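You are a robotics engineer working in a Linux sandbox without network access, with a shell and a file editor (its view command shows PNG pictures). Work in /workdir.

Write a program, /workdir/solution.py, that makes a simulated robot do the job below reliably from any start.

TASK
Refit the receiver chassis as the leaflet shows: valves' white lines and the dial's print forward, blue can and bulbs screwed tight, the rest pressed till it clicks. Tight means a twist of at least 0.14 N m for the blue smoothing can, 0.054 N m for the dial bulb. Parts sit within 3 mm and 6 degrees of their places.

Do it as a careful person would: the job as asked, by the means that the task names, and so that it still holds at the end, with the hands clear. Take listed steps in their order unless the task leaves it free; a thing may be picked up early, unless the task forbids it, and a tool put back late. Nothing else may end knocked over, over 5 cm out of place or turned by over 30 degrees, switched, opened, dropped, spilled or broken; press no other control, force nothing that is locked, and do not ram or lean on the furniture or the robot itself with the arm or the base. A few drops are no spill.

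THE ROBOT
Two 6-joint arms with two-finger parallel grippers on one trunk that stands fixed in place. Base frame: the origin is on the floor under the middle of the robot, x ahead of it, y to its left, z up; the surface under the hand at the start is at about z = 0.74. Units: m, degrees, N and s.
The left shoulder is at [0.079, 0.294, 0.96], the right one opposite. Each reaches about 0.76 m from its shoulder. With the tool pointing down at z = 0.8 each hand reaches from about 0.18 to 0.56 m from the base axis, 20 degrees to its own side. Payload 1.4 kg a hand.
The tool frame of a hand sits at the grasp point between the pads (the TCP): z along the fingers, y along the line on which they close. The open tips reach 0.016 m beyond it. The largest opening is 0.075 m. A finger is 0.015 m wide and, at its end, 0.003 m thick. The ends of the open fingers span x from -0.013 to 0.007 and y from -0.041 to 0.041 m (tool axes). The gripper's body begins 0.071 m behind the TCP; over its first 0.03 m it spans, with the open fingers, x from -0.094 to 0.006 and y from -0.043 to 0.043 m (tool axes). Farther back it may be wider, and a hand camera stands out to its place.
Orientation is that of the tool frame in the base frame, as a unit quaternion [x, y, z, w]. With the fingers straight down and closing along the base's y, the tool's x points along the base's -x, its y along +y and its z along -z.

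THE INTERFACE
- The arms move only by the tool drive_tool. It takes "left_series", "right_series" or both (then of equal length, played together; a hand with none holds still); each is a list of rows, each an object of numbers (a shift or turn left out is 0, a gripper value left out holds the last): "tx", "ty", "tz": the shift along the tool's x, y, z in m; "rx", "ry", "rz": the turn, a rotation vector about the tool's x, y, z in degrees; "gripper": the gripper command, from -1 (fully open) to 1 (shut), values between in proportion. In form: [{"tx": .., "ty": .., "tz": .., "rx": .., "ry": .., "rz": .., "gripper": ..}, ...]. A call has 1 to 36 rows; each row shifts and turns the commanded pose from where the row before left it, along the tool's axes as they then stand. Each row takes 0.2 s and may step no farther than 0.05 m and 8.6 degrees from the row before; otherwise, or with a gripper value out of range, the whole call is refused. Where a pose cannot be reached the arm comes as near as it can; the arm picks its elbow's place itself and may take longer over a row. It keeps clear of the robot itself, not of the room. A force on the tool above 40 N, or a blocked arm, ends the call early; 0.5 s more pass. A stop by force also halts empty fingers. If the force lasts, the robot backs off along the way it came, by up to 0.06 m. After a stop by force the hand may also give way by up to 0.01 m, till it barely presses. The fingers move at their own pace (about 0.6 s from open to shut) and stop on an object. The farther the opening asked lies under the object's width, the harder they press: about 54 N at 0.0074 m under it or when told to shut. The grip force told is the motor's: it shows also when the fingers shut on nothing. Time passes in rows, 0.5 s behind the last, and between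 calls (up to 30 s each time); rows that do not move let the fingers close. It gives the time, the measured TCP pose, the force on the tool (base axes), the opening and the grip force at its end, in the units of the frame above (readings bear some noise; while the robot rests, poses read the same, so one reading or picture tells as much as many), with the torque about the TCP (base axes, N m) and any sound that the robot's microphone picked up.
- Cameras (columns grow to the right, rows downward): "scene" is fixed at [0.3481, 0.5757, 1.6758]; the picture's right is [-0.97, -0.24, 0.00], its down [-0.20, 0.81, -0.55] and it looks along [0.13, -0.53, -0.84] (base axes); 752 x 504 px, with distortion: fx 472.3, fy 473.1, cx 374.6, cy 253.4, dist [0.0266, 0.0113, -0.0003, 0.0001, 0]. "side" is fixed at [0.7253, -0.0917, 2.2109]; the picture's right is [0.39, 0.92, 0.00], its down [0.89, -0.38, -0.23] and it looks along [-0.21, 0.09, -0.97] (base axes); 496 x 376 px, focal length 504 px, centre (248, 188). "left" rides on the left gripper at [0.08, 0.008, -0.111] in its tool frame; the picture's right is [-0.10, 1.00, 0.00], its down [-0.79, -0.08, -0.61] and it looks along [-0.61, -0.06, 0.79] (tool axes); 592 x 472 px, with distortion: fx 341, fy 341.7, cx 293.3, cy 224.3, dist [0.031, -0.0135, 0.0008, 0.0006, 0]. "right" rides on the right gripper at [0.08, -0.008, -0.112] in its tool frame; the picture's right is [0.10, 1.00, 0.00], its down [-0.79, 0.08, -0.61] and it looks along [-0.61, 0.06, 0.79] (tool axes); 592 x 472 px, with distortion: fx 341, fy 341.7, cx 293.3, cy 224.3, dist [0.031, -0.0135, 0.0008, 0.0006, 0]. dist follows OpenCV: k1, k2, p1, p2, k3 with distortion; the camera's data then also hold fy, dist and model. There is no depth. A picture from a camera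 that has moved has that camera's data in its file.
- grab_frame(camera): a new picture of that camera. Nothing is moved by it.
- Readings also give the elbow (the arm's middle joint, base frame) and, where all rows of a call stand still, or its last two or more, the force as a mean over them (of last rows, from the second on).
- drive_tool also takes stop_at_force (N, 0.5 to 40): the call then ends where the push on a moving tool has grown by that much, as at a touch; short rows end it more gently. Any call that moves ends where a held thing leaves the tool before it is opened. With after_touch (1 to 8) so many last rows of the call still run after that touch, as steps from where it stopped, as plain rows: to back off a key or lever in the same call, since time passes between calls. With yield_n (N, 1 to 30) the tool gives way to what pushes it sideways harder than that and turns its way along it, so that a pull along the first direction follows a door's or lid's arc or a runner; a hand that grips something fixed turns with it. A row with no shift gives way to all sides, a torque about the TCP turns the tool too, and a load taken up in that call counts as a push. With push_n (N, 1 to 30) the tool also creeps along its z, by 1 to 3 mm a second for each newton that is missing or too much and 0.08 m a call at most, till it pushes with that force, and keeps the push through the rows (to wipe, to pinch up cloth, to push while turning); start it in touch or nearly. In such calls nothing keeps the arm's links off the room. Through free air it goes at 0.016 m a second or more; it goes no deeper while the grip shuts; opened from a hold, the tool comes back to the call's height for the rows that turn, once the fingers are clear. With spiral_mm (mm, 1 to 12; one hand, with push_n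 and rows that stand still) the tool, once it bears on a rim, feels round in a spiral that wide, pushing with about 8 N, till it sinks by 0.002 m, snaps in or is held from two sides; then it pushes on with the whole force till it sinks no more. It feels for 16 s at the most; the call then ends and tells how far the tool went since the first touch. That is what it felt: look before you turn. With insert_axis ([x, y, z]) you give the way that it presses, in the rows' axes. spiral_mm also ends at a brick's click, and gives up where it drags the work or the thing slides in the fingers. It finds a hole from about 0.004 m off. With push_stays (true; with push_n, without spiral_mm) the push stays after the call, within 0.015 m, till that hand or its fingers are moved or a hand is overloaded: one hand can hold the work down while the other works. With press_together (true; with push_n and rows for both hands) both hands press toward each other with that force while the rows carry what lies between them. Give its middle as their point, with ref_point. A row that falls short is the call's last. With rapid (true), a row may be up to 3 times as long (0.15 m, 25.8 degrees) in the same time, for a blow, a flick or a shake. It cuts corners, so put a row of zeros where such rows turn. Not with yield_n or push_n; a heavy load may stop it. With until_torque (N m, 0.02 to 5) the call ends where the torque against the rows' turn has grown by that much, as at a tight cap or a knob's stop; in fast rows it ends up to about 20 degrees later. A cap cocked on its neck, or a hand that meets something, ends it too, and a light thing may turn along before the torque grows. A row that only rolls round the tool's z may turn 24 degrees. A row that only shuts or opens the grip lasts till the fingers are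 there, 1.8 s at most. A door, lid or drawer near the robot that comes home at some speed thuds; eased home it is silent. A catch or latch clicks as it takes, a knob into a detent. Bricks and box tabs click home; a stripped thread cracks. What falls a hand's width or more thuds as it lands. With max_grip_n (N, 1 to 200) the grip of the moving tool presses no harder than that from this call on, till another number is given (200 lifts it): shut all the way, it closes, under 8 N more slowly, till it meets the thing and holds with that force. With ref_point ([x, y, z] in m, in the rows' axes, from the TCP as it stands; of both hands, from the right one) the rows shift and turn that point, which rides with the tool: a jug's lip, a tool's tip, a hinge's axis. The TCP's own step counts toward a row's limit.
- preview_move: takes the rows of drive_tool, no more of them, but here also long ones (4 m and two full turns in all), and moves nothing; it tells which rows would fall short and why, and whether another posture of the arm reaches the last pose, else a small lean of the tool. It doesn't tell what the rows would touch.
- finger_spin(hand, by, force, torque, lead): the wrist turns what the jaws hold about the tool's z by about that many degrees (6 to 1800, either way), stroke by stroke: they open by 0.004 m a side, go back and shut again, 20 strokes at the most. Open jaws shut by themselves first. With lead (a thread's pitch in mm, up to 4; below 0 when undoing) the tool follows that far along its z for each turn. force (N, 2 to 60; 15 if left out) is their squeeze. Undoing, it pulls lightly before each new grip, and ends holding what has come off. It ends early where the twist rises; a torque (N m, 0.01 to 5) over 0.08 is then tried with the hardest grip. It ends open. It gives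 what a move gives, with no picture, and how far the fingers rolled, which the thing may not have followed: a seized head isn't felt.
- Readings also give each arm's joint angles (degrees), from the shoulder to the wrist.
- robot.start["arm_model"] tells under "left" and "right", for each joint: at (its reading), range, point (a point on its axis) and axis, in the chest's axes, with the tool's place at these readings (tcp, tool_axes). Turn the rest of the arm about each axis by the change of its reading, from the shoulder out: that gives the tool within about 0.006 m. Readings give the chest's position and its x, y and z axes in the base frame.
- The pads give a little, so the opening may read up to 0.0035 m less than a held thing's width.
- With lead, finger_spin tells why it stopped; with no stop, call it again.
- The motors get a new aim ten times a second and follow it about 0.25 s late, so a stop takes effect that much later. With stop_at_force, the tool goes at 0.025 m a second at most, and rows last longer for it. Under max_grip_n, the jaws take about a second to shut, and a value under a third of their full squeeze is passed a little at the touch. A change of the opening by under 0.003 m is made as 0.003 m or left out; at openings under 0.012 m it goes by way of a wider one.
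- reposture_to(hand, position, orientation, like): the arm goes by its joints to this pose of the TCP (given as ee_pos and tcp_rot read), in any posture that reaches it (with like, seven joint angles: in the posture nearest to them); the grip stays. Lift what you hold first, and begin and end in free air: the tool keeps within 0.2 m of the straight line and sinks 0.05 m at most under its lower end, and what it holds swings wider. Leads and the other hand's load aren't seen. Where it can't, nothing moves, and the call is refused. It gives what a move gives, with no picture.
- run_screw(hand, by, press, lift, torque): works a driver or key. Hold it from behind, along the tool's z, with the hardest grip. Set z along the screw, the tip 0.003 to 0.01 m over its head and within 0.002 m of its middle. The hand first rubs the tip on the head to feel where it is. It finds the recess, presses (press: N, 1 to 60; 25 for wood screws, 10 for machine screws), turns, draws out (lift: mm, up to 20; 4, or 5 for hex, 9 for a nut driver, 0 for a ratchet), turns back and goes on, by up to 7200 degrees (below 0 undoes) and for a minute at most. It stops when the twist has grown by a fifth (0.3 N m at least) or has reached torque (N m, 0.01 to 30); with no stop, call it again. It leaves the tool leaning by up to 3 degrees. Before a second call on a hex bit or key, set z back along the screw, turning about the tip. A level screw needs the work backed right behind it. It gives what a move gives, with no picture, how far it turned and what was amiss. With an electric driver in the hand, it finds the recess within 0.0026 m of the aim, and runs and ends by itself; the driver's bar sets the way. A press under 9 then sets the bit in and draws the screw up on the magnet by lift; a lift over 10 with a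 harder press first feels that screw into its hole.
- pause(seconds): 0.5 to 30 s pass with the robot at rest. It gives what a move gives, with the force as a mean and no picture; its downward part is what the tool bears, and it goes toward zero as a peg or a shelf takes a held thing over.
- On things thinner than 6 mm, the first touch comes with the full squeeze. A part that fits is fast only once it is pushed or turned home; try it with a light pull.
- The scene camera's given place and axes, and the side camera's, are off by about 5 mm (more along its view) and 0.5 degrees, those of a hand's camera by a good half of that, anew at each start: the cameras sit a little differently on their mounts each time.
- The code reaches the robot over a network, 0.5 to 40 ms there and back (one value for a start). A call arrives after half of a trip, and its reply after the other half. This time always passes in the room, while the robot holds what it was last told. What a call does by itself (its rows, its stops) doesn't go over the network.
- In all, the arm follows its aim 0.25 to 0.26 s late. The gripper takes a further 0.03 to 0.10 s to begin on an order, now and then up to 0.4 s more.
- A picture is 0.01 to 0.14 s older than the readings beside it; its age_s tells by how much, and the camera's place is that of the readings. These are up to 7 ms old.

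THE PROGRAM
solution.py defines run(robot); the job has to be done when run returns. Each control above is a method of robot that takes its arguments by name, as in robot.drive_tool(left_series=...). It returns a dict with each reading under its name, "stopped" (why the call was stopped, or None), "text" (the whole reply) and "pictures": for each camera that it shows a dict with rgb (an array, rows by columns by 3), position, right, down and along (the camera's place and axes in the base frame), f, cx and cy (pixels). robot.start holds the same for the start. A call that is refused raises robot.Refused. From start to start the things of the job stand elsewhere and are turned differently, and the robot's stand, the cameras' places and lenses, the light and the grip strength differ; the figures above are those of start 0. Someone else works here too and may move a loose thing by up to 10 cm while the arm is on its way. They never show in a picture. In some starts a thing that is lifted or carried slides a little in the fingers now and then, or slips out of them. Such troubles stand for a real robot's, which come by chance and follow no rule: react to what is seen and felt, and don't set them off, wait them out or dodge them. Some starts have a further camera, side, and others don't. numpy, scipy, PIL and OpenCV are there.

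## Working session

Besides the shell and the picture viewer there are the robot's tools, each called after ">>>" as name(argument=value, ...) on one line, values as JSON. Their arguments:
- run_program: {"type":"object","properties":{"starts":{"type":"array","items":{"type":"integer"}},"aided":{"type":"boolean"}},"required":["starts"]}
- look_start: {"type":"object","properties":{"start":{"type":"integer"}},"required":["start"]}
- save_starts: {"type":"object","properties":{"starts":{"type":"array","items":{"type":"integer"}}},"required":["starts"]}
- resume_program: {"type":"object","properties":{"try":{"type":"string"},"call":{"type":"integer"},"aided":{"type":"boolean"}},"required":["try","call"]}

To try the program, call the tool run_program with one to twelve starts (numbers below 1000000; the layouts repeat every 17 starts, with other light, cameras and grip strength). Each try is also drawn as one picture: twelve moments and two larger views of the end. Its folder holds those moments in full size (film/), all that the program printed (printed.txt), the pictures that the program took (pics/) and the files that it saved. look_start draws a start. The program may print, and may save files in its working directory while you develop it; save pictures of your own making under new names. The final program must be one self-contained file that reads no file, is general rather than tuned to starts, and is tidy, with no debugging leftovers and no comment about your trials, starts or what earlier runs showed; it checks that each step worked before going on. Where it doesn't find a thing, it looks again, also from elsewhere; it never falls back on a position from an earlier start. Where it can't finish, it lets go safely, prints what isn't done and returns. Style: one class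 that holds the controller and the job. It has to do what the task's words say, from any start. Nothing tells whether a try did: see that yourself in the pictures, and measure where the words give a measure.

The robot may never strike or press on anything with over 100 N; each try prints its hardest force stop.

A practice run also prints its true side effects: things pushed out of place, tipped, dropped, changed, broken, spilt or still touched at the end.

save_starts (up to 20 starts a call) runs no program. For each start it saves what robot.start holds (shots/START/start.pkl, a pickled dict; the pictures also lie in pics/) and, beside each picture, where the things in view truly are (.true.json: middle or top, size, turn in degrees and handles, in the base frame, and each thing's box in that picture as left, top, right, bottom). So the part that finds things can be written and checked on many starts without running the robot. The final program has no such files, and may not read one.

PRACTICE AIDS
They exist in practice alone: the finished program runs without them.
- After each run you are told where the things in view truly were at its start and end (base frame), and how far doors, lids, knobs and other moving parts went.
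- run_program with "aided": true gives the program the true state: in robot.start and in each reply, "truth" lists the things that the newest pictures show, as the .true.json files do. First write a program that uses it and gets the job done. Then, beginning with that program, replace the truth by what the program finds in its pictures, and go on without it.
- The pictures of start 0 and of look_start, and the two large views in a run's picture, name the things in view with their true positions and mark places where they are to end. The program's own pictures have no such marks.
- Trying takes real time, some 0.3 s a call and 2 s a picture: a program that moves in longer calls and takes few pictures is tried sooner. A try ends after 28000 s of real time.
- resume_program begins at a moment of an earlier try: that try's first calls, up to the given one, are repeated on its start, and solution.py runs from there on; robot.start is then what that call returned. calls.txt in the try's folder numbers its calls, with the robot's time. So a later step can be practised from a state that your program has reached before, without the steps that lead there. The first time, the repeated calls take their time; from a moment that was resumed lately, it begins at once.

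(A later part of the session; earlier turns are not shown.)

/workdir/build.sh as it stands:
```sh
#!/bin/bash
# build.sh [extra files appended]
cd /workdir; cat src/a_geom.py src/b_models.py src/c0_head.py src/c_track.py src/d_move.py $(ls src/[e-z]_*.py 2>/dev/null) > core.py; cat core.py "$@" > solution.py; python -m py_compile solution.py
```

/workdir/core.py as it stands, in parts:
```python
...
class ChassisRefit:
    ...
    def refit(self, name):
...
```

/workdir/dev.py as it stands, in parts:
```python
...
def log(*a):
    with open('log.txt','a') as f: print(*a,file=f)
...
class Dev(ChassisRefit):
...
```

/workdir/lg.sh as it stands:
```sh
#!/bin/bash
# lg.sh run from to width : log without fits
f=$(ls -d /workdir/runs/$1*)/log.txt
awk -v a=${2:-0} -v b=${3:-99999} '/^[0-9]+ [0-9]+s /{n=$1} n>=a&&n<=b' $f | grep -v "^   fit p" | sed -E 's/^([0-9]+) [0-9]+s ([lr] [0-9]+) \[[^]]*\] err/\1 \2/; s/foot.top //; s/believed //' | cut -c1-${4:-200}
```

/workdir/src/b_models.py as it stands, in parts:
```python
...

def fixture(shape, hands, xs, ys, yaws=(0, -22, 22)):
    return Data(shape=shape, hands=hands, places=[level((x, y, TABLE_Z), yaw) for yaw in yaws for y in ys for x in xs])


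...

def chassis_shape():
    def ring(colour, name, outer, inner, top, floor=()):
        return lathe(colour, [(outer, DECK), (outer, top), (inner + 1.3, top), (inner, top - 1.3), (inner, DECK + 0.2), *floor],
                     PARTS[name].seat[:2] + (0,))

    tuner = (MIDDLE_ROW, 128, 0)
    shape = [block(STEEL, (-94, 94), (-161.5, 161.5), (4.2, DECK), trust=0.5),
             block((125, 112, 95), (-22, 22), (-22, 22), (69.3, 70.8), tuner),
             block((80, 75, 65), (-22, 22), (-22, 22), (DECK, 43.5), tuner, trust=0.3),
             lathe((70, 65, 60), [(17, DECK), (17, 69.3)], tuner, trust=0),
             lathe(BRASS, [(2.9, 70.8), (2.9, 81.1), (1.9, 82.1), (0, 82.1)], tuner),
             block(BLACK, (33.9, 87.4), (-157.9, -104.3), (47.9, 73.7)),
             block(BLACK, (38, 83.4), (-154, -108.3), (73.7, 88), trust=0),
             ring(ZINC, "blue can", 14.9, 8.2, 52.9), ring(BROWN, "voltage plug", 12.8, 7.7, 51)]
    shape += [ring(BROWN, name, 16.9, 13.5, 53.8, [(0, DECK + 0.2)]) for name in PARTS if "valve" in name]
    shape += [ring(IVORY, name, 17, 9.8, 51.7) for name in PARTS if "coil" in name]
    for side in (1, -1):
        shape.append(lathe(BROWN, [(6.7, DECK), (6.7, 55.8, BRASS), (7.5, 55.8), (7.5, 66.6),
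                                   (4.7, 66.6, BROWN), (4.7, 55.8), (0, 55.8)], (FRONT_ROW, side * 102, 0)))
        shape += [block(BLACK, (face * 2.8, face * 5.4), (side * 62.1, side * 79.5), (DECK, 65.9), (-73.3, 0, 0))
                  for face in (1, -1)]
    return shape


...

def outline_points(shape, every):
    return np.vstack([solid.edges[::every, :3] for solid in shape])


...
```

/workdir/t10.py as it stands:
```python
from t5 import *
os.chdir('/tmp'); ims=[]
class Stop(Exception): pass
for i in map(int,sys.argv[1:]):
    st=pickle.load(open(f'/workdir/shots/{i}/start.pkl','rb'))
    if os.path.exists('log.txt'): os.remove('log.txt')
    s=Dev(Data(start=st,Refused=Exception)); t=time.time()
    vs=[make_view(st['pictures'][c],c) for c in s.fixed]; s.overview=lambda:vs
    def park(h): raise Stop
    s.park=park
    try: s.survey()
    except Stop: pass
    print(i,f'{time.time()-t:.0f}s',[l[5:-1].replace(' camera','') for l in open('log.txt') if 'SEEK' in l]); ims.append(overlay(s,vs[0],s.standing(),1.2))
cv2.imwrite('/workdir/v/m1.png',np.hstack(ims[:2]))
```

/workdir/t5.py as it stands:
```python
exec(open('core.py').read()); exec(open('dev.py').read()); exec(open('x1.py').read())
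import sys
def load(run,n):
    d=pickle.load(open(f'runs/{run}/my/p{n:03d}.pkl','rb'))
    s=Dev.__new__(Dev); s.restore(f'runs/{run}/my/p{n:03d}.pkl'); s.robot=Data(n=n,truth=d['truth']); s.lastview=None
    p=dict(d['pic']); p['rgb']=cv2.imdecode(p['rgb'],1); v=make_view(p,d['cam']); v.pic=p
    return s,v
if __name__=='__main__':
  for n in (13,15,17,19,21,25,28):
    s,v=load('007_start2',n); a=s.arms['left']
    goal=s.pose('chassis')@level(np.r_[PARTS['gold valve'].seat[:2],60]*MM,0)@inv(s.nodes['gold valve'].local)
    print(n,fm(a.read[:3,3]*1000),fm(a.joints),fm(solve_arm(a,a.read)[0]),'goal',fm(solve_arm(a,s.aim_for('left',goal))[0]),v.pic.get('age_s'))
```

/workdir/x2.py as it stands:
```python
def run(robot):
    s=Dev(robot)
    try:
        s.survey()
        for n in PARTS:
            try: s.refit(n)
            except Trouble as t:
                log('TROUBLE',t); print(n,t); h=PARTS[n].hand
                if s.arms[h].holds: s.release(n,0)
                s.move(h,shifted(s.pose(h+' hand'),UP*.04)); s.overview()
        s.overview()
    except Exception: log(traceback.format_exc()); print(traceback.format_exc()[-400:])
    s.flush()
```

View /workdir/v/m1.png

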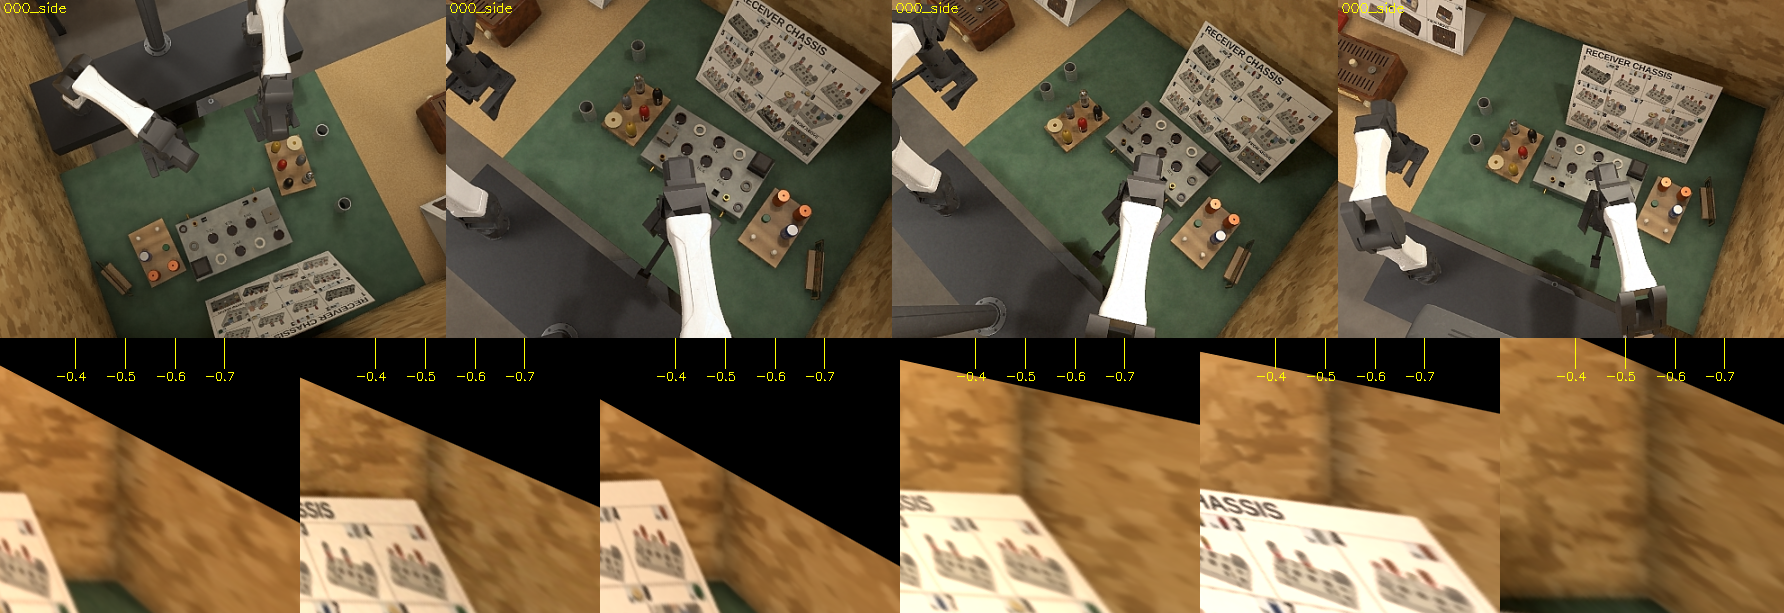

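```bash
cd /workdir && python - <<'E'
p='src/b_models.py'; s=open(p).read()
a=s.index('def fixture('); b=s.index('def chassis_shape')
blk=s[a:b]; s=s[:a]+s[b:]
s=s.replace('def outline_points(',blk+'def outline_points(')
open(p,'w').write(s)
E
./build.sh dev.py x1.py x2.py; rm v/m1.png; python t10.py 1 3
```

```text
1 8s ['chassis scene True [568 -10] 0.6', 'leaflet scene True [704 36] -0.6', 'valve tray scene True [518 255] -10.0', 'first screen scene True [673 336] 0.0', 'second screen scene True [454 387] 0.0', 'can tray scene True [557 -265] -4.2', 'dial stand scene True [468 -390] -94.5']
3 18s ['chassis scene True [617 -4] -2.4', 'leaflet scene True [760 -84] 0.1', 'valve tray scene True [513 269] -5.1', 'first screen scene True [520 415] -0.0', 'second screen scene True [627 412] -0.0', 'can tray scene True [519 -258] 0.2', 'dial stand scene False [0 0] 0.0', 'dial stand side True [498 -394] -78.7']
```

View /workdir/v/m1.png

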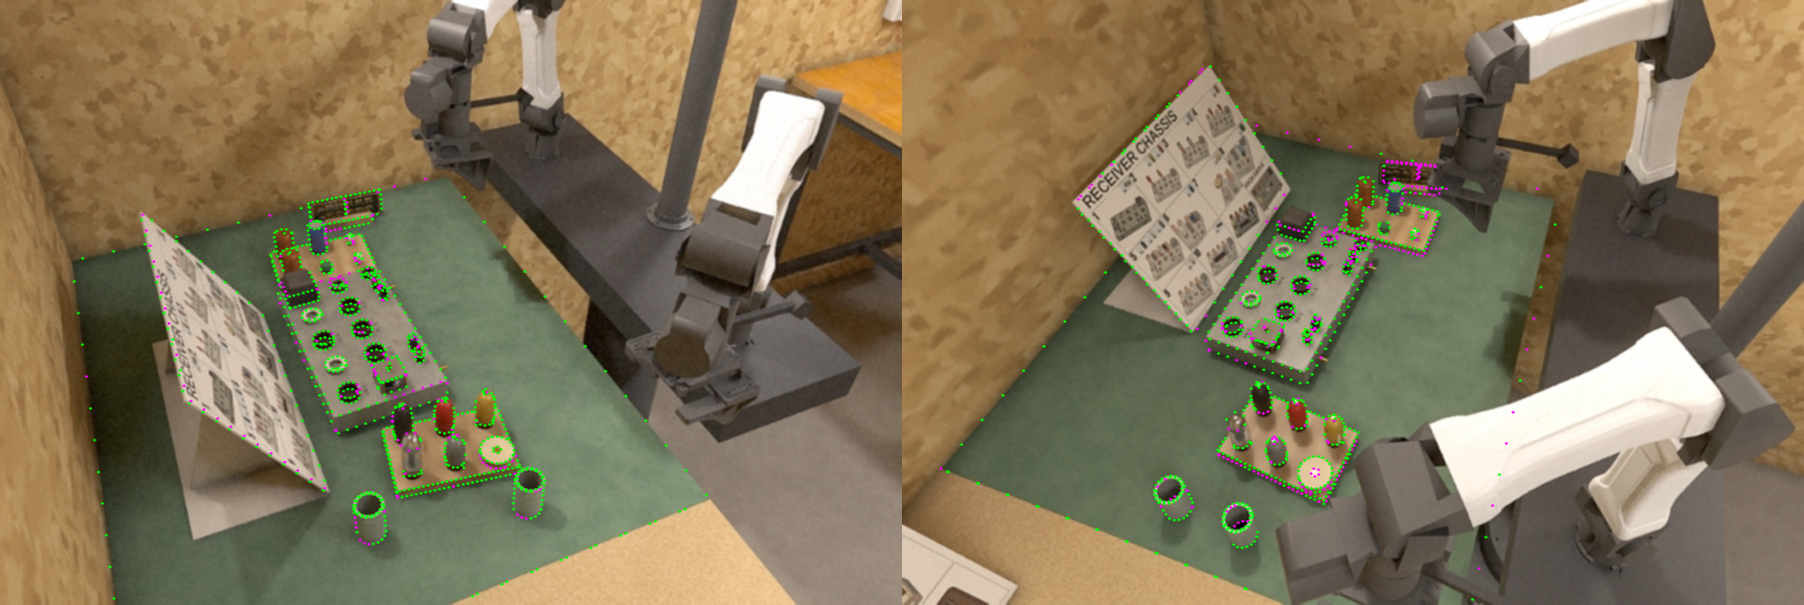

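>>> run_program(starts=[2,8], aided=true)

```text
start 2: the program ran to its end; ended at 1072 s after 465 calls; force stops 0; side effects: none; picture: runs/018_start2/film.png
truly, at the start (base frame, m): receiver chassis middle [0.528, -0.003, 0.784], turned -87.0 degrees; black dial glass middle [0.461, -0.401, 0.774], turned -154.0 degrees; red valve middle [0.543, 0.222, 0.787], turned -64.0 degrees; gold valve middle [0.479, 0.221, 0.787], turned -124.0 degrees; grey valve middle [0.541, 0.288, 0.783], turned -79.0 degrees; glass valve middle [0.605, 0.289, 0.792], turned -104.0 degrees; black valve middle [0.607, 0.223, 0.789], turned -49.0 degrees; cream tuning drum middle [0.477, 0.287, 0.758], turned -89.0 degrees; copper coil can middle [0.562, -0.226, 0.779], turned -91.0 degrees; silver valve screen middle [0.453, 0.362, 0.771], turned -93.0 degrees; copper coil can middle [0.561, -0.292, 0.779], turned -91.0 degrees; silver valve screen middle [0.703, 0.371, 0.771], turned -78.0 degrees; blue smoothing can middle [0.497, -0.291, 0.781], turned -91.0 degrees; green voltage plug middle [0.498, -0.225, 0.758], turned -91.0 degrees; dial bulb middle [0.434, -0.223, 0.761], turned -91.0 degrees; dial bulb middle [0.433, -0.289, 0.761], turned -91.0 degrees
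truly, at the end (base frame, m): receiver chassis middle [0.527, -0.003, 0.784], turned -87.0 degrees; black dial glass middle [0.463, -0.006, 0.81], turned -87.0 degrees; red valve middle [0.59, 0.128, 0.823], turned -88.0 degrees; gold valve middle [0.596, -0.002, 0.823], turned -87.0 degrees; grey valve middle [0.525, 0.059, 0.819], turned -87.0 degrees; glass valve middle [0.527, -0.005, 0.829], turned -87.0 degrees; black valve middle [0.531, -0.069, 0.825], turned -87.0 degrees; cream tuning drum middle [0.522, 0.125, 0.823], turned 168.0 degrees; copper coil can middle [0.593, 0.063, 0.816], turned -87.0 degrees; silver valve screen middle [0.595, -0.002, 0.813], turned -127.0 degrees; copper coil can middle [0.598, -0.067, 0.816], turned -65.0 degrees; silver valve screen middle [0.589, 0.128, 0.813], turned -106.0 degrees; blue smoothing can middle [0.533, -0.133, 0.818], turned 9.0 degrees; green voltage plug middle [0.472, -0.148, 0.796], turned -148.0 degrees; dial bulb middle [0.432, -0.224, 0.761], turned -91.0 degrees; dial bulb middle [0.47, -0.108, 0.812], turned 48.0 degrees
first bulb the first bulb is not where it was

start 8: the program ran to its end; ended at 1020 s after 477 calls; force stops 0; side effects: none; picture: runs/018_start8/film.png
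truly, at the start (base frame, m): receiver chassis middle [0.616, 0.008, 0.784], turned -92.0 degrees; black dial glass middle [0.476, -0.393, 0.774], turned -162.0 degrees; red valve middle [0.56, 0.233, 0.787], turned -62.0 degrees; gold valve middle [0.496, 0.23, 0.787], turned -122.0 degrees; grey valve middle [0.556, 0.299, 0.783], turned -77.0 degrees; glass valve middle [0.62, 0.303, 0.792], turned -102.0 degrees; black valve middle [0.624, 0.237, 0.789], turned -47.0 degrees; cream tuning drum middle [0.492, 0.296, 0.758], turned -87.0 degrees; copper coil can middle [0.587, -0.223, 0.779], turned -90.0 degrees; silver valve screen middle [0.52, 0.382, 0.771], turned -88.0 degrees; copper coil can middle [0.587, -0.289, 0.779], turned -90.0 degrees; silver valve screen middle [0.696, 0.362, 0.771], turned -100.0 degrees; blue smoothing can middle [0.523, -0.29, 0.781], turned -90.0 degrees; green voltage plug middle [0.523, -0.224, 0.758], turned -90.0 degrees; dial bulb middle [0.459, -0.224, 0.761], turned -90.0 degrees; dial bulb middle [0.459, -0.29, 0.761], turned -90.0 degrees
truly, at the end (base frame, m): receiver chassis middle [0.615, 0.008, 0.784], turned -91.0 degrees; black dial glass middle [0.551, 0.009, 0.81], turned -91.0 degrees; red valve middle [0.687, 0.135, 0.825], turned -91.0 degrees; gold valve middle [0.683, 0.004, 0.824], turned -91.0 degrees; grey valve middle [0.617, 0.07, 0.819], turned -91.0 degrees; glass valve middle [0.616, 0.006, 0.828], turned -91.0 degrees; black valve middle [0.614, -0.058, 0.825], turned -91.0 degrees; cream tuning drum middle [0.619, 0.136, 0.823], turned -99.0 degrees; copper coil can middle [0.685, 0.069, 0.816], turned -45.0 degrees; silver valve screen middle [0.683, 0.004, 0.813], turned -115.0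 degrees; copper coil can middle [0.586, -0.289, 0.779], turned -90.0 degrees; silver valve screen middle [0.687, 0.134, 0.813], turned -95.0 degrees; blue smoothing can middle [0.612, -0.122, 0.818], turned -12.0 degrees; green voltage plug middle [0.55, -0.132, 0.796], turned 12.0 degrees; dial bulb middle [0.458, -0.224, 0.761], turned -90.0 degrees; dial bulb middle [0.458, -0.29, 0.761], turned -90.0 degrees
second screen the second screen does not click home
second coil can the second coil can is not where it was
first bulb the first bulb is not where it was
second bulb the second bulb is not where it was
```

```bash
cd /workdir; for r in runs/018_start{2,8}; do grep -E "^(PLAN|LEFT|TROUBLE|LINE)" $r/log.txt | sed 's/sweep 0.0 //; s/yaw 0.0 //' | tr '\n' ';' ; echo; echo; grep -B7 TROUBLE $r/log.txt | cut -c1-170; done
```

```text
LINE red valve True 27.5 [26.0];LINE gold valve True -34.5 [-34.0];LINE glass valve False 1.5 [-14.0];LINE grey valve True 11.5 [11.0];LINE black valve False 1.5 [41.0];PLAN gold valve lean 40 turn -7.5 ease 0.97;LINE gold valve True -32.0 [-33.0];LEFT gold valve snap;PLAN red valve lean 25 turn -30.0 ease 0.99;LINE red valve True 26.5 [26.0];LEFT red valve snap;PLAN first screen lean 45 turn -30.0 yaw -37.5 ease 1.00;LEFT first screen ;PLAN second screen lean 45 turn -22.5 yaw -30.0 ease 1.00;LEFT second screen ;PLAN first coil can lean 50 turn 7.5 ease 0.97;LEFT first coil can snap;PLAN second coil can lean 30 turn 22.5 yaw 22.5 ease 1.00;LEFT second coil can snap;LINE black valve True 41.3 [41.0];PLAN black valve lean 35 turn -45.0 ease 1.00;LINE black valve True 40.5 [41.0];LEFT black valve snap;LINE glass valve True -14.8 [-14.0];PLAN glass valve lean 25 turn -7.5 ease 0.97;LINE glass valve True -13.2 [-14.0];LEFT glass valve snap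;PLAN grey valve lean 25 turn -15.0 ease 0.98;LINE grey valve True 11.6 [11.0];LEFT grey valve snap;PLAN blue can lean 15 turn 90.0 yaw 90.0 sweep 150.0 ease 0.78;LEFT blue can ;PLAN tuning drum lean 0 turn -112.5 yaw -105.0 ease 0.32;LEFT tuning drum snap;PLAN voltage plug lean 0 turn -52.5 yaw -60.0 ease 0.64;LEFT voltage plug snap;PLAN first bulb lean 25 turn 75.0 yaw 60.0 sweep 67.5 ease 0.36;TROUBLE the first bulb is not where it was;PLAN second bulb lean 5 turn 135.0 yaw 135.0 sweep 150.0 ease 0.66;LEFT second bulb ;PLAN dial glass lean 10 turn 90 yaw 0 ease 0.94;LEFT dial glass ;

PLAN first bulb lean 25 turn 75.0 yaw 60.0 sweep 67.5 ease 0.36
375 861s r 17 [429.9 -223.0 850.4] err z850.4 [0.0 0.4 1.8 0.1 0.2 0.3] F [0 -0 0] [0.00 -0.04 -0.02] gap 29.4 0.1  
   fit p376 many 0.62 n=1370 
      p376r first bulb 0.50 in hand [28.3 -1.6 78.1]
377 865s r 13 [427.8 -223.8 773.6] err z773.6 [-0.8 0.6 1.1 -0.0 0.2 0.4] F [0 0 -1] [0.01 -0.02 0.00] gap 29.4 0.1  
   fit p378 many 0.53 n=887 first bulb:0.05
      p378r first bulb 0.05 in hand [-5.7 -0.7 9.5]
TROUBLE the first bulb is not where it was
LINE red valve True 29.4 [28.0];LINE gold valve True -32.6 [-32.0];LINE glass valve False 3.4 [-12.0];LINE black valve False 3.4 [43.0];LINE grey valve True 13.4 [13.0];PLAN gold valve lean 55 turn -7.5 ease 0.97;LINE gold valve True -30.9 [-31.0];LEFT gold valve snap;PLAN red valve lean 45 turn -22.5 ease 0.99;LINE red valve True 28.2 [28.0];LEFT red valve snap;PLAN first screen lean 60 turn -7.5 yaw -15.0 ease 0.98;LEFT first screen ;PLAN second screen lean 50 turn -15.0 ease 0.98;TROUBLE the second screen does not click home;PLAN first coil can lean 65 turn 15.0 yaw 45.0 ease 0.68;LEFT first coil can snap;PLAN second coil can lean 50 turn 22.5 yaw 22.5 ease 1.00;TROUBLE the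 second coil can is not where it was;LINE black valve True 43.2 [43.0];PLAN black valve lean 45 turn -37.5 ease 0.99;LINE black valve True 44.0 [45.0];LEFT black valve snap;LINE glass valve True -10.8 [-12.0];PLAN glass valve lean 40 turn -7.5 ease 0.98;LINE glass valve True -11.7 [-12.0];LEFT glass valve snap;PLAN grey valve lean 35 turn -15.0 ease 0.99;LINE grey valve True 13.2 [13.0];LEFT grey valve snap;PLAN blue can lean 35 turn 67.5 yaw 67.5 sweep 75.0 ease 0.70;LEFT blue can ;PLAN tuning drum lean 25 turn -15.0 yaw -7.5 ease 0.21;LEFT tuning drum snap;PLAN voltage plug lean 0 turn 112.5 yaw 105.0 ease 0.64;LEFT voltage plug snap;PLAN first bulb lean 50 turn 82.5 yaw 75.0 sweep 52.5 ease 0.17;TROUBLE the first bulb is not where it was;PLAN second bulb lean 15 turn 67.5 yaw 67.5 sweep 67.5 ease 0.45;TROUBLE the second bulb is not where it was;PLAN dial glass lean 40 turn 90 yaw 0 ease 0.63;LEFT dial glass ;

121 272s l 25 [674.9 135.5 835.3] err z835.3 [2.3 0.9 -0.8 -0.1 -4.0 -0.2] F [-17 4 7] [0.20 0.35 0.11] gap 38.5 54.2 stopped in row 12 (left hand): the arm was blocked; 
   fit p122 many 0.40 n=637 red valve:0.10
   fit p122 many 0.40 n=634 red valve:0.12
   fit p122 second screen 0.49 n=90 
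   fit p122 second screen 0.51 n=90 
      p122l off [8.1 -1.9] h 44.0 tilt 4.0 ch 0.47 held 0.49 
   true second screen [686 134 814] foot/top [0.782, 0.845] yaw -5.0 tilt 2 | believed [687.5 131.5 814.9] yaw -1.4 tilt 4.0 
TROUBLE the second screen does not click home
--
PLAN second coil can lean 50 turn 22.5 yaw 22.5 sweep 0.0 ease 1.00
158 351s r 26 [587.5 -282.1 862.2] err z862.2 [-2.5 -0.6 -0.7 -0.1 0.1 -0.4] F [0 -1 -1] [0.02 0.01 -0.01] gap 47.6 0.2  
   fit p159 many 0.58 n=421 dial glass:0.07
      p159r second coil can 0.60 in hand [39.2 -5.7 35.5]
160 354s r 11 [583.8 -288.1 809.3] err z809.3 [-2.2 -1.7 0.5 -0.0 -0.0 -0.3] F [-1 0 -1] [-0.01 0.01 0.01] gap 47.6 0.0  
   fit p161 many 0.57 n=608 
      p161r second coil can 0.00 in hand [-2.8 -0.1 5.5]
TROUBLE the second coil can is not where it was
--
      p425r first bulb 0.62 in hand [60.0 4.6 62.1]
426 914s r 14 [448.6 -222.5 778.8] err z778.8 [0.0 -3.8 0.6 -0.1 -0.1 -0.3] F [-2 -0 1] [0.00 -0.10 -0.08] gap 29.4 0.0  
   fit p427 many 0.57 n=1091 first bulb:0.25 dial stand:0.16
      p427r first bulb 0.25 in hand [-6.6 0.4 9.8]
428 917s r 7 [450.8 -221.4 781.8] err z781.8 [0.9 -2.9 2.2 0.0 -0.1 -0.5] F [0 -1 1] [-0.01 -0.03 0.00] gap 29.4 0.1  
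   fit p429 many 0.56 n=1119 first bulb:0.24 dial stand:0.18
      p429r first bulb 0.24 in hand [-2.7 0.1 9.7]
TROUBLE the first bulb is not where it was
430 920s r 10 [451.6 -220.9 821.2] err z821.2 [1.1 -2.3 1.4 -0.2 0.2 -0.2] F [1 0 0] [-0.04 0.10 0.01] gap 29.4 0.1  
431 922s r 8 [270.0 -310.9 983.5] err z983.5 [-0.6 -3.7 3.9 -0.1 0.3 -0.2] F [2 1 1] [0.04 -0.04 -0.06] gap 29.4 0.0  
=== pick second bulb (call 433)
PLAN second bulb lean 15 turn 67.5 yaw 67.5 sweep 67.5 ease 0.45
434 929s r 14 [456.5 -291.8 853.4] err z853.4 [0.3 -4.2 2.3 -0.1 -0.1 -0.1] F [-1 -0 -0] [0.02 -0.03 -0.03] gap 29.4 0.0  
   fit p435 many 0.65 n=1458 second bulb:0.22
      p435r second bulb 0.22 in hand [15.2 2.2 82.2]
TROUBLE the second bulb is not where it was
```

View /workdir/runs/018_start2/film.png

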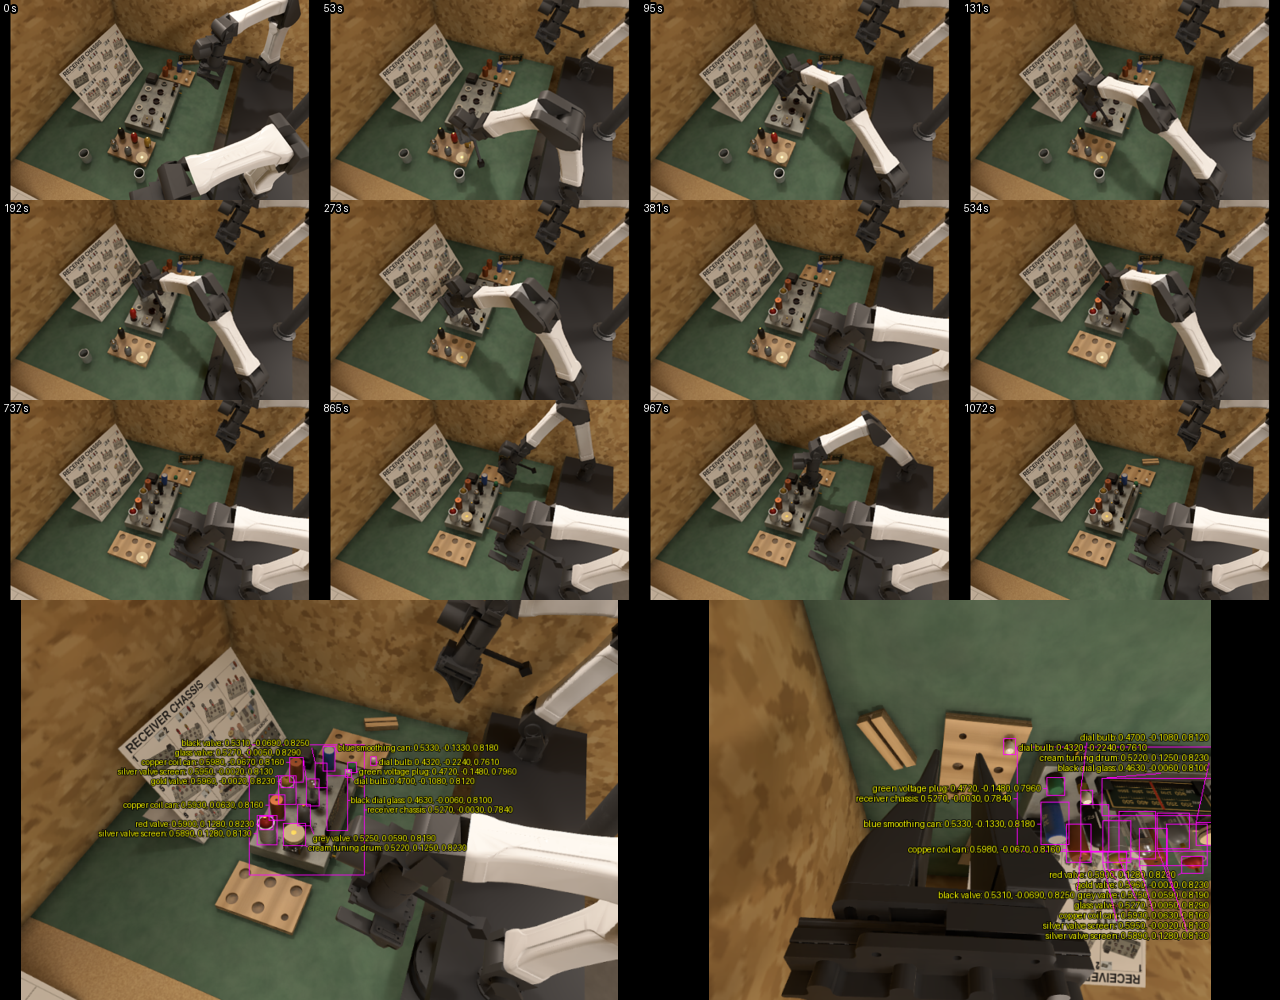

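```bash
cd /workdir && cat > sec.sh <<'E'
#!/bin/bash
# sec.sh run "from pattern" "to pattern" [width] : part of a log, compact
f=$(ls -d /workdir/runs/$1)/log.txt
awk -v a="$2" -v b="$3" '$0~a{p=1} p{print} p&&$0~b{exit}' $f | grep -v "^   fit p" | sed -E 's/^([0-9]+) [0-9]+s ([lr] [0-9]+) \[[^]]*\] err/\1 \2/; s/foot.top //; s/believed //; s/^   true [a-z ]*/   T /; s/^ +/ /' | cut -c1-${4:-170}
E
chmod +x sec.sh; ./sec.sh 018_start2 "=== enter first screen" "=== pick"; ./sec.sh 018_start8 "=== press red" "=== pick";  ./sec.sh 018_start8 "=== enter second screen" "=== pick"; grep -n "snap" runs/01[1-3]*/log.txt | cut -c1-60; ./lg.sh 011 90 99
```

```text
=== enter first screen (call 74)
75 l 27 z925.8 [-1.5 -0.4 -2.3 0.3 0.5 -0.3] F [-5 3 -2] [-0.01 -0.03 0.01] gap 38.5 54.8  
 p76l off [0.2 1.1] h 139.2 tilt 0.1 ch 0.77 held 0.58 
 T [596 -1 910] [0.879, 0.941] yaw -36.0 tilt 0 | [598.3 0.0 910.2] yaw -34.7 tilt 0.1 
77 l 8 z905.2 [-1.6 -0.5 -0.7 0.0 0.4 -0.0] F [-2 1 -0] [-0.02 0.00 0.02] gap 38.5 54.8  
 p78l off [-0.9 -0.3] h 117.5 tilt 0.4 ch 0.79 held 0.61 
 T [594 -2 889] [0.858, 0.92] yaw -36.0 tilt 0 | [597.2 -1.3 888.5] yaw -34.3 tilt 0.4 
79 l 12 z844.3 [-1.2 -0.2 -1.4 0.1 0.4 -0.0] F [-1 -1 0] [0.02 0.02 0.01] gap 38.5 54.5  
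 p80l off [-0.0 1.4] h 56.9 tilt 0.0 ch 0.77 held 0.65 
 T [595 -1 828] [0.797, 0.859] yaw -36.0 tilt 0 | [598.0 0.2 827.9] yaw -34.3 tilt 0.0 
81 l 14 z829.1 [11.9 -8.6 13.6 -2.0 -3.2 -0.1] F [3 -2 0] [0.00 -0.06 0.03] gap 38.5 54.9  
 p82l off [-0.8 0.5] h 42.0 tilt 0.4 ch 0.76 held 0.53 
 T [595 -2 813] [0.782, 0.844] yaw -36.0 tilt 0 | [597.5 -0.7 813.0] yaw -34.3 tilt 0.4 
=== press first screen (call 82)
83 l 11 z829.2 [2.2 -1.5 4.4 -0.5 -0.3 -0.1] F [5 -3 2] [0.11 0.13 0.01] gap 38.5 54.8  
84 l 15 z828.6 [1.8 -2.9 3.8 -0.3 -0.4 -0.2] F [-1 -0 1] [-0.01 0.02 0.01] gap 38.5 54.8  
85 l 18 z828.8 [1.5 -2.0 4.0 -0.4 -0.7 -0.2] F [-3 1 2] [-0.03 -0.07 0.02] gap 38.5 55.0  
86 l 22 z828.8 [1.0 -3.9 4.0 -0.3 -0.5 -0.2] F [-4 3 1] [-0.02 0.03 -0.04] gap 38.5 54.7  
87 l 25 z828.7 [1.4 -2.2 3.9 -0.3 -0.4 -0.2] F [-4 2 -1] [-0.07 -0.09 -0.06] gap 38.5 54.3  
 p88l off [-0.3 0.1] h 41.8 tilt 0.2 ch 0.76 held 0.56 
 T [595 -2 813] [0.782, 0.844] yaw -37.0 tilt 0 | [598.0 -1.1 812.8] yaw -34.7 tilt 0.2 
89 l 1 z829.1 [1.7 -1.9 4.3 -0.3 -0.3 -0.2] F [1 -0 1] [-0.03 -0.04 0.03] gap 53.6 0.1  
90 l 9 z859.3 [-0.6 -2.1 -1.0 0.2 0.3 -0.3] F [-0 2 -2] [-0.03 -0.02 0.01] gap 53.6 0.0  
 p91l first screen 0.65 in hand [15.7 0.7 25.6]
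LEFT first screen 
SEAT first screen [-0.1 -0.1 -0.3 0.0 -0.1 0.0]
 T [595 -2 813] [0.782, 0.844] yaw -37.0 tilt 0 | [598.0 -1.2 812.7] yaw -34.5 tilt 0.1 
=== pick second screen (call 91)
=== press red valve (call 66)
67 l 11 z839.9 [1.5 -1.5 7.5 -0.1 -0.8 0.0] F [-10 3 3] [-0.02 -0.01 -0.01] gap 29.1 54.5  
68 l 15 z839.4 [0.9 -1.5 7.0 -0.1 -1.0 -0.1] F [-8 1 -0] [-0.01 -0.09 0.06] gap 29.1 55.2  
69 l 18 z835.9 [1.6 -1.7 3.5 -0.1 -0.9 0.0] F [0 -0 -3] [-0.04 -0.03 -0.01] gap 29.1 55.2  {'heard': 'snap'}
 p70l off [0.3 -0.0] h 43.0 tilt 0.5 ch 0.61 held 0.64 
 T [686 134 823] [0.782, 0.865] yaw -2.0 tilt 2 | [681.5 133.3 824.0] yaw -1.5 tilt 0.5 
71 l 1 z835.7 [1.7 -2.1 3.3 -0.1 -1.0 0.0] F [-1 1 -0] [-0.01 -0.01 -0.04] gap 44.2 0.0  
72 l 10 z871.6 [1.6 -1.4 2.0 0.0 -0.2 0.1] F [-7 1 -1] [-0.03 -0.05 0.02] gap 44.2 0.1  
 p73l red valve 0.70 in hand [23.3 -1.3 25.9]
LEFT red valve snap
SEAT red valve [0.0 0.0 0.5 -0.1 -0.4 -0.2]
 T [686 134 823] [0.782, 0.865] yaw -2.0 tilt 2 | [681.3 133.5 823.8] yaw -1.8 tilt 0.4 
=== pick first screen (call 73)
=== enter second screen (call 108)
109 l 21 z933.0 [-1.2 0.7 -6.3 0.4 1.2 0.1] F [-2 1 -1] [0.02 0.00 0.05] gap 38.7 54.6  
 p110l off [0.8 -0.2] h 137.1 tilt 0.6 ch 0.88 held 0.65 
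 T [687 134 908] [0.877, 0.939] yaw -12.0 tilt 0 | [682.6 133.0 908.1] yaw -1.4 tilt 0.6 
111 l 8 z910.7 [-1.2 1.3 -8.0 0.3 1.0 0.0] F [9 -3 0] [0.03 0.08 0.01] gap 38.7 55.3  
 p112l off [-1.6 0.1] h 113.5 tilt 0.3 ch 0.86 held 0.57 
 T [685 134 885] [0.854, 0.916] yaw -12.0 tilt 0 | [679.9 133.7 884.5] yaw -1.6 tilt 0.3 
113 l 11 z856.0 [-2.2 1.1 -4.9 0.4 0.6 -0.1] F [1 -0 1] [-0.02 0.01 0.01] gap 38.7 55.5  
 p114l off [-1.2 1.4] h 59.8 tilt 0.5 ch 0.62 held 0.64 
 T [686 135 831] [0.8, 0.862] yaw -12.0 tilt 0 | [680.2 134.7 830.8] yaw -1.5 tilt 0.5 
115 l 16 z838.1 [12.2 -3.8 15.1 -0.8 -3.5 -0.1] F [2 -0 2] [0.02 0.01 0.00] gap 38.7 54.2  
 p116l off [7.4 -0.9] h 42.5 tilt 1.3 ch 0.56 held 0.54 SLID
 T [685 135 814] [0.782, 0.847] yaw -11.0 tilt 4 | [688.3 132.1 813.5] yaw 1.4 tilt 1.3 
=== press second screen (call 116)
117 l 11 z839.4 [7.6 -0.7 3.3 -0.3 -1.7 -0.1] F [-1 -0 0] [-0.05 -0.08 0.00] gap 38.7 54.5  
118 l 15 z838.6 [7.8 -1.4 2.5 -0.2 -1.5 -0.2] F [-1 0 -1] [-0.03 -0.08 0.01] gap 38.7 54.7  
119 l 18 z842.2 [8.5 -0.7 6.1 -0.2 -1.3 -0.1] F [5 -1 0] [0.08 0.00 0.02] gap 38.7 54.3  
120 l 22 z835.4 [9.1 -2.4 -0.7 -0.4 -4.1 -0.3] F [-12 4 8] [0.14 0.30 -0.01] gap 39.0 55.0 stopped in row 12 (left hand): the arm was blocked; the commanded pose is now t
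121 l 25 z835.3 [2.3 0.9 -0.8 -0.1 -4.0 -0.2] F [-17 4 7] [0.20 0.35 0.11] gap 38.5 54.2 stopped in row 12 (left hand): the arm was blocked; the commanded pose is now the
 p122l off [8.1 -1.9] h 44.0 tilt 4.0 ch 0.47 held 0.49 
 T [686 134 814] [0.782, 0.845] yaw -5.0 tilt 2 | [687.5 131.5 814.9] yaw -1.4 tilt 4.0 
TROUBLE the second screen does not click home
123 l 1 z828.3 [1.6 -3.2 -7.0 0.3 2.3 -0.1] F [-1 1 2] [-0.02 -0.01 -0.02] gap 53.8 0.1  
124 l 10 z855.4 [0.5 -1.9 -16.9 0.8 3.4 0.0] F [1 0 0] [-0.01 -0.02 -0.03] gap 53.8 0.1  
125 l 15 z982.0 [-0.7 0.7 0.3 0.1 0.0 -0.0] F [-2 -1 -3] [-0.01 -0.04 0.07] gap 53.8 0.0  
=== pick first coil can (call 127)
runs/011_start2/log.txt:94:64 106s l 4 [565.1 138.3 811.5] e
runs/011_start2/log.txt:144:95 162s l 4 [573.2 5.8 801.5] er
runs/011_start2/log.txt:307:190 333s r 4 [579.4 -76.4 831.8]
runs/011_start2/log.txt:355:218 387s l 4 [523.7 -66.1 821.6]
runs/011_start2/log.txt:393:240 432s l 4 [522.3 -4.3 830.5] 
runs/011_start2/log.txt:440:268 484s l 4 [521.2 61.8 822.2] 
runs/012_start2/log.txt:6:31 54s l 25 [592.2 -5.1 822.5] err
runs/012_start2/log.txt:8:heard: snap
runs/013_start2/log.txt:2:30 46s l 14 [590.9 -2.8 826.5] err
91 l 36 [-1.6 -1.1 1.0 -0.3 0.6 -0.6] F [-2 1 3] [-0.02 -0.03 0.06] gap 37.4 53.8  {'stops so far': 1}
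SEAT first screen [-1.1 -0.1 1.1 -0.6 0.1 -0.4] local [1.5 -0.3 33.6 -10.1 -138.3 3.7]
   true first screen [594 -1 815] [0.783, 0.847] yaw -19.0 tilt 2 | [595.1 -1.8 814.1] yaw -20.1 tilt 0.6 
=== lowered (call 92)
93 l 4 [23.6 -15.8 36.9 -3.9 -6.3 -0.5] F [-2 0 8] [-0.04 -0.09 -0.05] gap 37.4 54.3  {'stops so far': 1}
94 l 4 [49.9 -30.8 67.2 -7.7 -12.8 -0.6] F [3 -1 13] [-0.10 -0.10 -0.05] gap 37.4 53.8  {'stops so far': 1}
95 l 4 [78.7 -46.6 91.5 -11.4 -19.5 -0.6] F [4 -3 15] [0.04 -0.18 0.09] gap 37.1 52.0  {'heard': 'snap', 'stops so far': 1}
96 l 8 [4.4 -4.7 7.9 -1.1 -1.3 -0.6] F [-2 1 3] [-0.10 -0.34 -0.06] gap 37.1 52.5  {'stops so far': 1}
CLICK True
SEAT first screen [-0.1 -0.3 -0.4 -0.4 -0.2 -0.4] local [1.5 -0.3 33.6 -10.1 -138.3 3.7]
98 l 1 [-5.2 1.2 -2.2 0.1 0.9 -0.5] F [-2 2 4] [0.08 -0.08 -0.02] gap 53.9 0.3  {'stops so far': 1}
99 l 9 [-12.3 5.1 -19.4 1.7 3.8 -0.6] F [1 -1 0] [-0.02 0.00 0.00] gap 53.9 0.0  {'stops so far': 1}
SEAT first screen [-0.1 -0.2 0.1 -0.3 0.0 -0.4] local [58.5 -2.2 42.1 -0.3 0.1 -22.9]
   true first screen [596 -2 813] [0.782, 0.844] yaw -19.0 tilt 0 | [596.0 -2.4 813.1] yaw -20.1 tilt 0.3 
=== second screen (call 100)
PLAN second screen 30 -22.5 -37.5 0.8
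```

```bash
cd /workdir && cat > tr.py <<'E'
# tr.py run from to name... : truth over pictures (prints only changes)
import pickle,glob,sys
from types import SimpleNamespace as Data
run=glob.glob(f'/workdir/runs/{sys.argv[1]}*')[0]; last={}
for f in sorted(glob.glob(run+'/my/p*.pkl')):
    n=int(f.split('/p')[-1][:-4])
    if int(sys.argv[2])<=n<=int(sys.argv[3]):
        for t in pickle.load(open(f,'rb'))['truth'] or []:
            if any(k in t['name'] for k in sys.argv[4:]):
                r=(t['name'],t['centre'],t['yaw']+90,t['tilt'],t['foot_top_z'])
                if r not in last.setdefault(t['name'],[])[-2:]: print(n,*r); last[t['name']].append(r)
E
python tr.py 011 30 135 gold red; echo;  python tr.py 018_start8 40 130 gold red; echo; python tr.py 018_start2 30 130 gold red; python zo.py 4 1.2 180 0 011:90 011:92 011:97 011:100:first_screen
```

```text
34 red valve [0.542, 0.222, 0.787] 26.0 0 [0.746, 0.828]
34 gold valve [0.598, -0.003, 0.835] 4.0 2 [0.793, 0.876]
37 gold valve [0.594, -0.003, 0.833] -14.0 3 [0.791, 0.875]
41 red valve [0.543, 0.222, 0.787] 30.0 0 [0.746, 0.828]
43 red valve [0.543, 0.223, 0.787] 30.0 0 [0.746, 0.828]
48 red valve [0.529, 0.236, 0.8] 29.0 7 [0.757, 0.843]
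50 red valve [0.579, 0.14, 0.836] 6.0 6 [0.793, 0.878]
52 red valve [0.585, 0.136, 0.836] 6.0 4 [0.793, 0.878]
54 red valve [0.59, 0.129, 0.832] 6.0 1 [0.791, 0.873]
56 red valve [0.589, 0.129, 0.832] 6.0 1 [0.791, 0.874]
58 red valve [0.589, 0.129, 0.833] 6.0 1 [0.791, 0.874]
60 red valve [0.589, 0.129, 0.831] 7.0 2 [0.789, 0.872]
66 red valve [0.589, 0.128, 0.823] 7.0 2 [0.782, 0.865]
82 gold valve [0.582, -0.032, 0.797] 158.0 92 [0.776, 0.818]
92 gold valve [0.58, -0.035, 0.797] 165.0 93 [0.774, 0.819]
100 gold valve [0.579, -0.04, 0.797] 196.0 90 [0.778, 0.816]
113 red valve [0.589, 0.127, 0.823] 6.0 2 [0.782, 0.865]
115 red valve [0.59, 0.126, 0.823] 6.0 3 [0.782, 0.865]
123 red valve [0.598, 0.123, 0.824] 3.0 15 [0.779, 0.869]
131 red valve [0.556, 0.074, 0.797] 91.0 92 [0.774, 0.82]
134 red valve [0.557, 0.065, 0.797] 90.0 93 [0.773, 0.82]

42 red valve [0.56, 0.234, 0.787] 28.0 0 [0.746, 0.828]
42 gold valve [0.683, 0.004, 0.823] -2.0 1 [0.782, 0.864]
56 red valve [0.557, 0.233, 0.812] 28.0 1 [0.771, 0.853]
58 red valve [0.686, 0.135, 0.849] -2.0 1 [0.808, 0.891]
60 red valve [0.685, 0.135, 0.835] -2.0 1 [0.793, 0.876]
62 red valve [0.687, 0.135, 0.838] -2.0 1 [0.796, 0.879]
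64 red valve [0.686, 0.135, 0.833] -2.0 2 [0.792, 0.875]
66 red valve [0.686, 0.135, 0.832] -2.0 3 [0.79, 0.874]
70 red valve [0.686, 0.134, 0.823] -2.0 2 [0.782, 0.865]
88 gold valve [0.683, 0.004, 0.823] -2.0 1 [0.782, 0.865]
94 gold valve [0.683, 0.004, 0.824] -1.0 1 [0.783, 0.865]
97 gold valve [0.683, 0.003, 0.824] -1.0 1 [0.783, 0.865]
122 red valve [0.684, 0.135, 0.825] -1.0 4 [0.783, 0.867]
126 red valve [0.687, 0.135, 0.825] -1.0 1 [0.784, 0.866]

30 red valve [0.543, 0.222, 0.787] 26.0 0 [0.746, 0.828]
30 gold valve [0.478, 0.222, 0.815] -33.0 1 [0.773, 0.856]
32 gold valve [0.593, 0.0, 0.846] 2.0 1 [0.805, 0.888]
34 gold valve [0.593, -0.001, 0.835] 3.0 0 [0.794, 0.876]
36 gold valve [0.594, -0.002, 0.839] 3.0 0 [0.798, 0.88]
38 gold valve [0.595, -0.002, 0.832] 3.0 0 [0.79, 0.873]
42 gold valve [0.596, -0.002, 0.823] 3.0 0 [0.782, 0.864]
52 red valve [0.541, 0.223, 0.813] 26.0 0 [0.772, 0.854]
54 red valve [0.588, 0.127, 0.849] 3.0 0 [0.808, 0.89]
56 red valve [0.589, 0.129, 0.841] 3.0 0 [0.799, 0.882]
58 red valve [0.59, 0.128, 0.832] 3.0 0 [0.791, 0.873]
62 red valve [0.59, 0.128, 0.823] 2.0 1 [0.782, 0.864]
116 red valve [0.59, 0.128, 0.823] 2.0 0 [0.782, 0.864]Traceback (most recent call last):
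  File "/workdir/zo.py", line 7, in <module>
    r,n,*nm=a.split(':'); run=os.path.basename(glob.glob(f'runs/{r}*')[0]); n=min(k for k in (int(f[-7:-4]) for f in glob.glob(f'runs/{run}/my/p*.pkl')) if k>=int(n)); s,v=load(run,int(n))
                                                                                                                                                                            ~~~~^^^^^^^^^^^^
  File "/workdir/t5.py", line 5, in load
    s=Dev.__new__(Dev); s.restore(f'runs/{run}/my/p{n:03d}.pkl'); s.robot=Data(n=n,truth=d['truth']); s.lastview=None
                        ~~~~~~~~~^^^^^^^^^^^^^^^^^^^^^^^^^^^^^^^
  File "<string>", line 39, in restore
KeyError: 'TABLE'
```

View /workdir/v/m1.png

```text
The path /workdir/v/m1.png does not exist. Please provide a valid path.
```

```bash
cd /workdir && grep "===" runs/018_start2/log.txt | sed 's/=== //; s/call //' | tr '\n' ';'; cp x2.py xfull.py; cat > x2.py <<'E'
def run(robot):
    s=Dev(robot,'018_start2',65)
    s.nodes['first screen'],s.nodes['second screen']=s.nodes['second screen'],s.nodes['first screen']
    s.refit('first screen'); s.refit('second screen')
E
./build.sh dev.py x1.py x2.py; ./lg.sh 011 120 134 150
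```

```text
pick gold valve (19);enter gold valve (30);press gold valve (38);pick red valve (45);enter red valve (52);press red valve (58);pick first screen (65);enter first screen (74);press first screen (82);pick second screen (91);enter second screen (102);press second screen (110);pick first coil can (120);enter first coil can (127);press first coil can (139);pick second coil can (145);enter second coil can (154);press second coil can (160);pick black valve (168);enter black valve (177);press black valve (189);pick glass valve (196);enter glass valve (205);press glass valve (211);pick grey valve (217);enter grey valve (224);press grey valve (232);pick blue can (241);enter blue can (248);screw blue can (260);pick tuning drum (318);enter tuning drum (329);press tuning drum (346);pick voltage plug (353);enter voltage plug (360);press voltage plug (368);pick first bulb (374);pick second bulb (382);enter second bulb (391);screw second bulb (399);pick dial glass (432);enter dial glass (441);press dial glass (453);120 l 7 [-6.4 13.1 -8.4 3.5 4.2 0.0] F [2 1 3] [-0.03 0.01 0.06] gap 35.3 54.4  {'stops so far': 1}
SEAT second screen [-17.7 7.7 78.0 0.5 5.3 0.2] local [-1.7 -2.3 53.5 18.2 -152.3 -7.7]
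=== hover (call 121)
122 l 36 [6.0 10.9 71.2 0.3 -3.9 0.2] F [-10 5 22] [-0.40 -0.16 -0.14] gap 35.3 53.9  {'stops so far': 1}
SEAT second screen [0.9 15.2 76.4 2.5 -3.3 0.2] local [-1.7 -2.3 53.5 18.2 -152.3 -7.7]
   true second screen [597 140 890] [0.857, 0.922] yaw -23.0 tilt 4 | [596.7 140.5 889.3] yaw -34.7 tilt 4.2 
=== lowered (call 123)
124 l 4 [28.1 4.9 94.5 -1.3 -9.0 0.2] F [-10 6 26] [-0.57 -0.33 -0.08] gap 35.3 54.4  {'stops so far': 1}
125 l 4 [48.7 -1.7 114.2 -3.0 -14.4 0.3] F [-11 6 30] [-0.59 -0.45 -0.13] gap 35.3 54.1  {'stops so far': 1}
126 l 4 [72.2 -9.2 133.5 -4.8 -19.9 0.1] F [-10 5 35] [-0.75 -0.61 -0.13] gap 35.3 54.9  {'stops so far': 1}
127 l 4 [100.8 -14.2 166.7 -6.4 -27.7 0.8] F [-7 2 1] [-0.11 -0.10 0.00] gap 35.3 54.0 stopped in row 2 (left hand): the force on the tool passed its 
128 l 12 [130.7 -22.2 183.7 -8.0 -34.6 1.4] F [-4 2 1] [-0.01 -0.06 0.01] gap 35.3 54.4 stopped in row 10 (left hand): the force on the tool passed it
129 l 13 [119.6 -25.9 118.8 -6.2 -28.2 0.2] F [2 -0 -1] [-0.05 -0.06 0.01] gap 0.0 38.2 stopped in row 5 (left hand): the held thing left the tool; th
130 l 4 [0.2 3.6 2.1 0.3 0.1 0.0] F [0 0 1] [0.02 0.05 -0.02] gap 0.0 38.3  {'stops so far': '3, the hardest at 44 N'}
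CLICK False
SEAT second screen [-8.7 -0.6 -8.4 -0.3 1.6 0.1] local [-1.7 -2.3 53.5 18.2 -152.3 -7.7]
132 l 1 [-0.9 2.8 0.1 0.3 0.2 -0.1] F [0 0 0] [0.02 -0.02 -0.01] gap 54.2 0.2  {'stops so far': '3, the hardest at 44 N'}
133 l 9 [-0.8 1.9 -0.4 0.3 0.4 0.1] F [0 0 -0] [0.04 0.01 0.04] gap 54.2 0.0  {'stops so far': '3, the hardest at 44 N'}
SEAT second screen [-8.7 -0.5 -8.5 -0.4 1.6 0.1] local [51.5 132.9 33.5 0.1 1.7 -37.4]
   true second screen [678 196 771] [0.74, 0.802] yaw 172.0 tilt 0 | [583.0 132.8 804.5] yaw -34.8 tilt 1.7 
```

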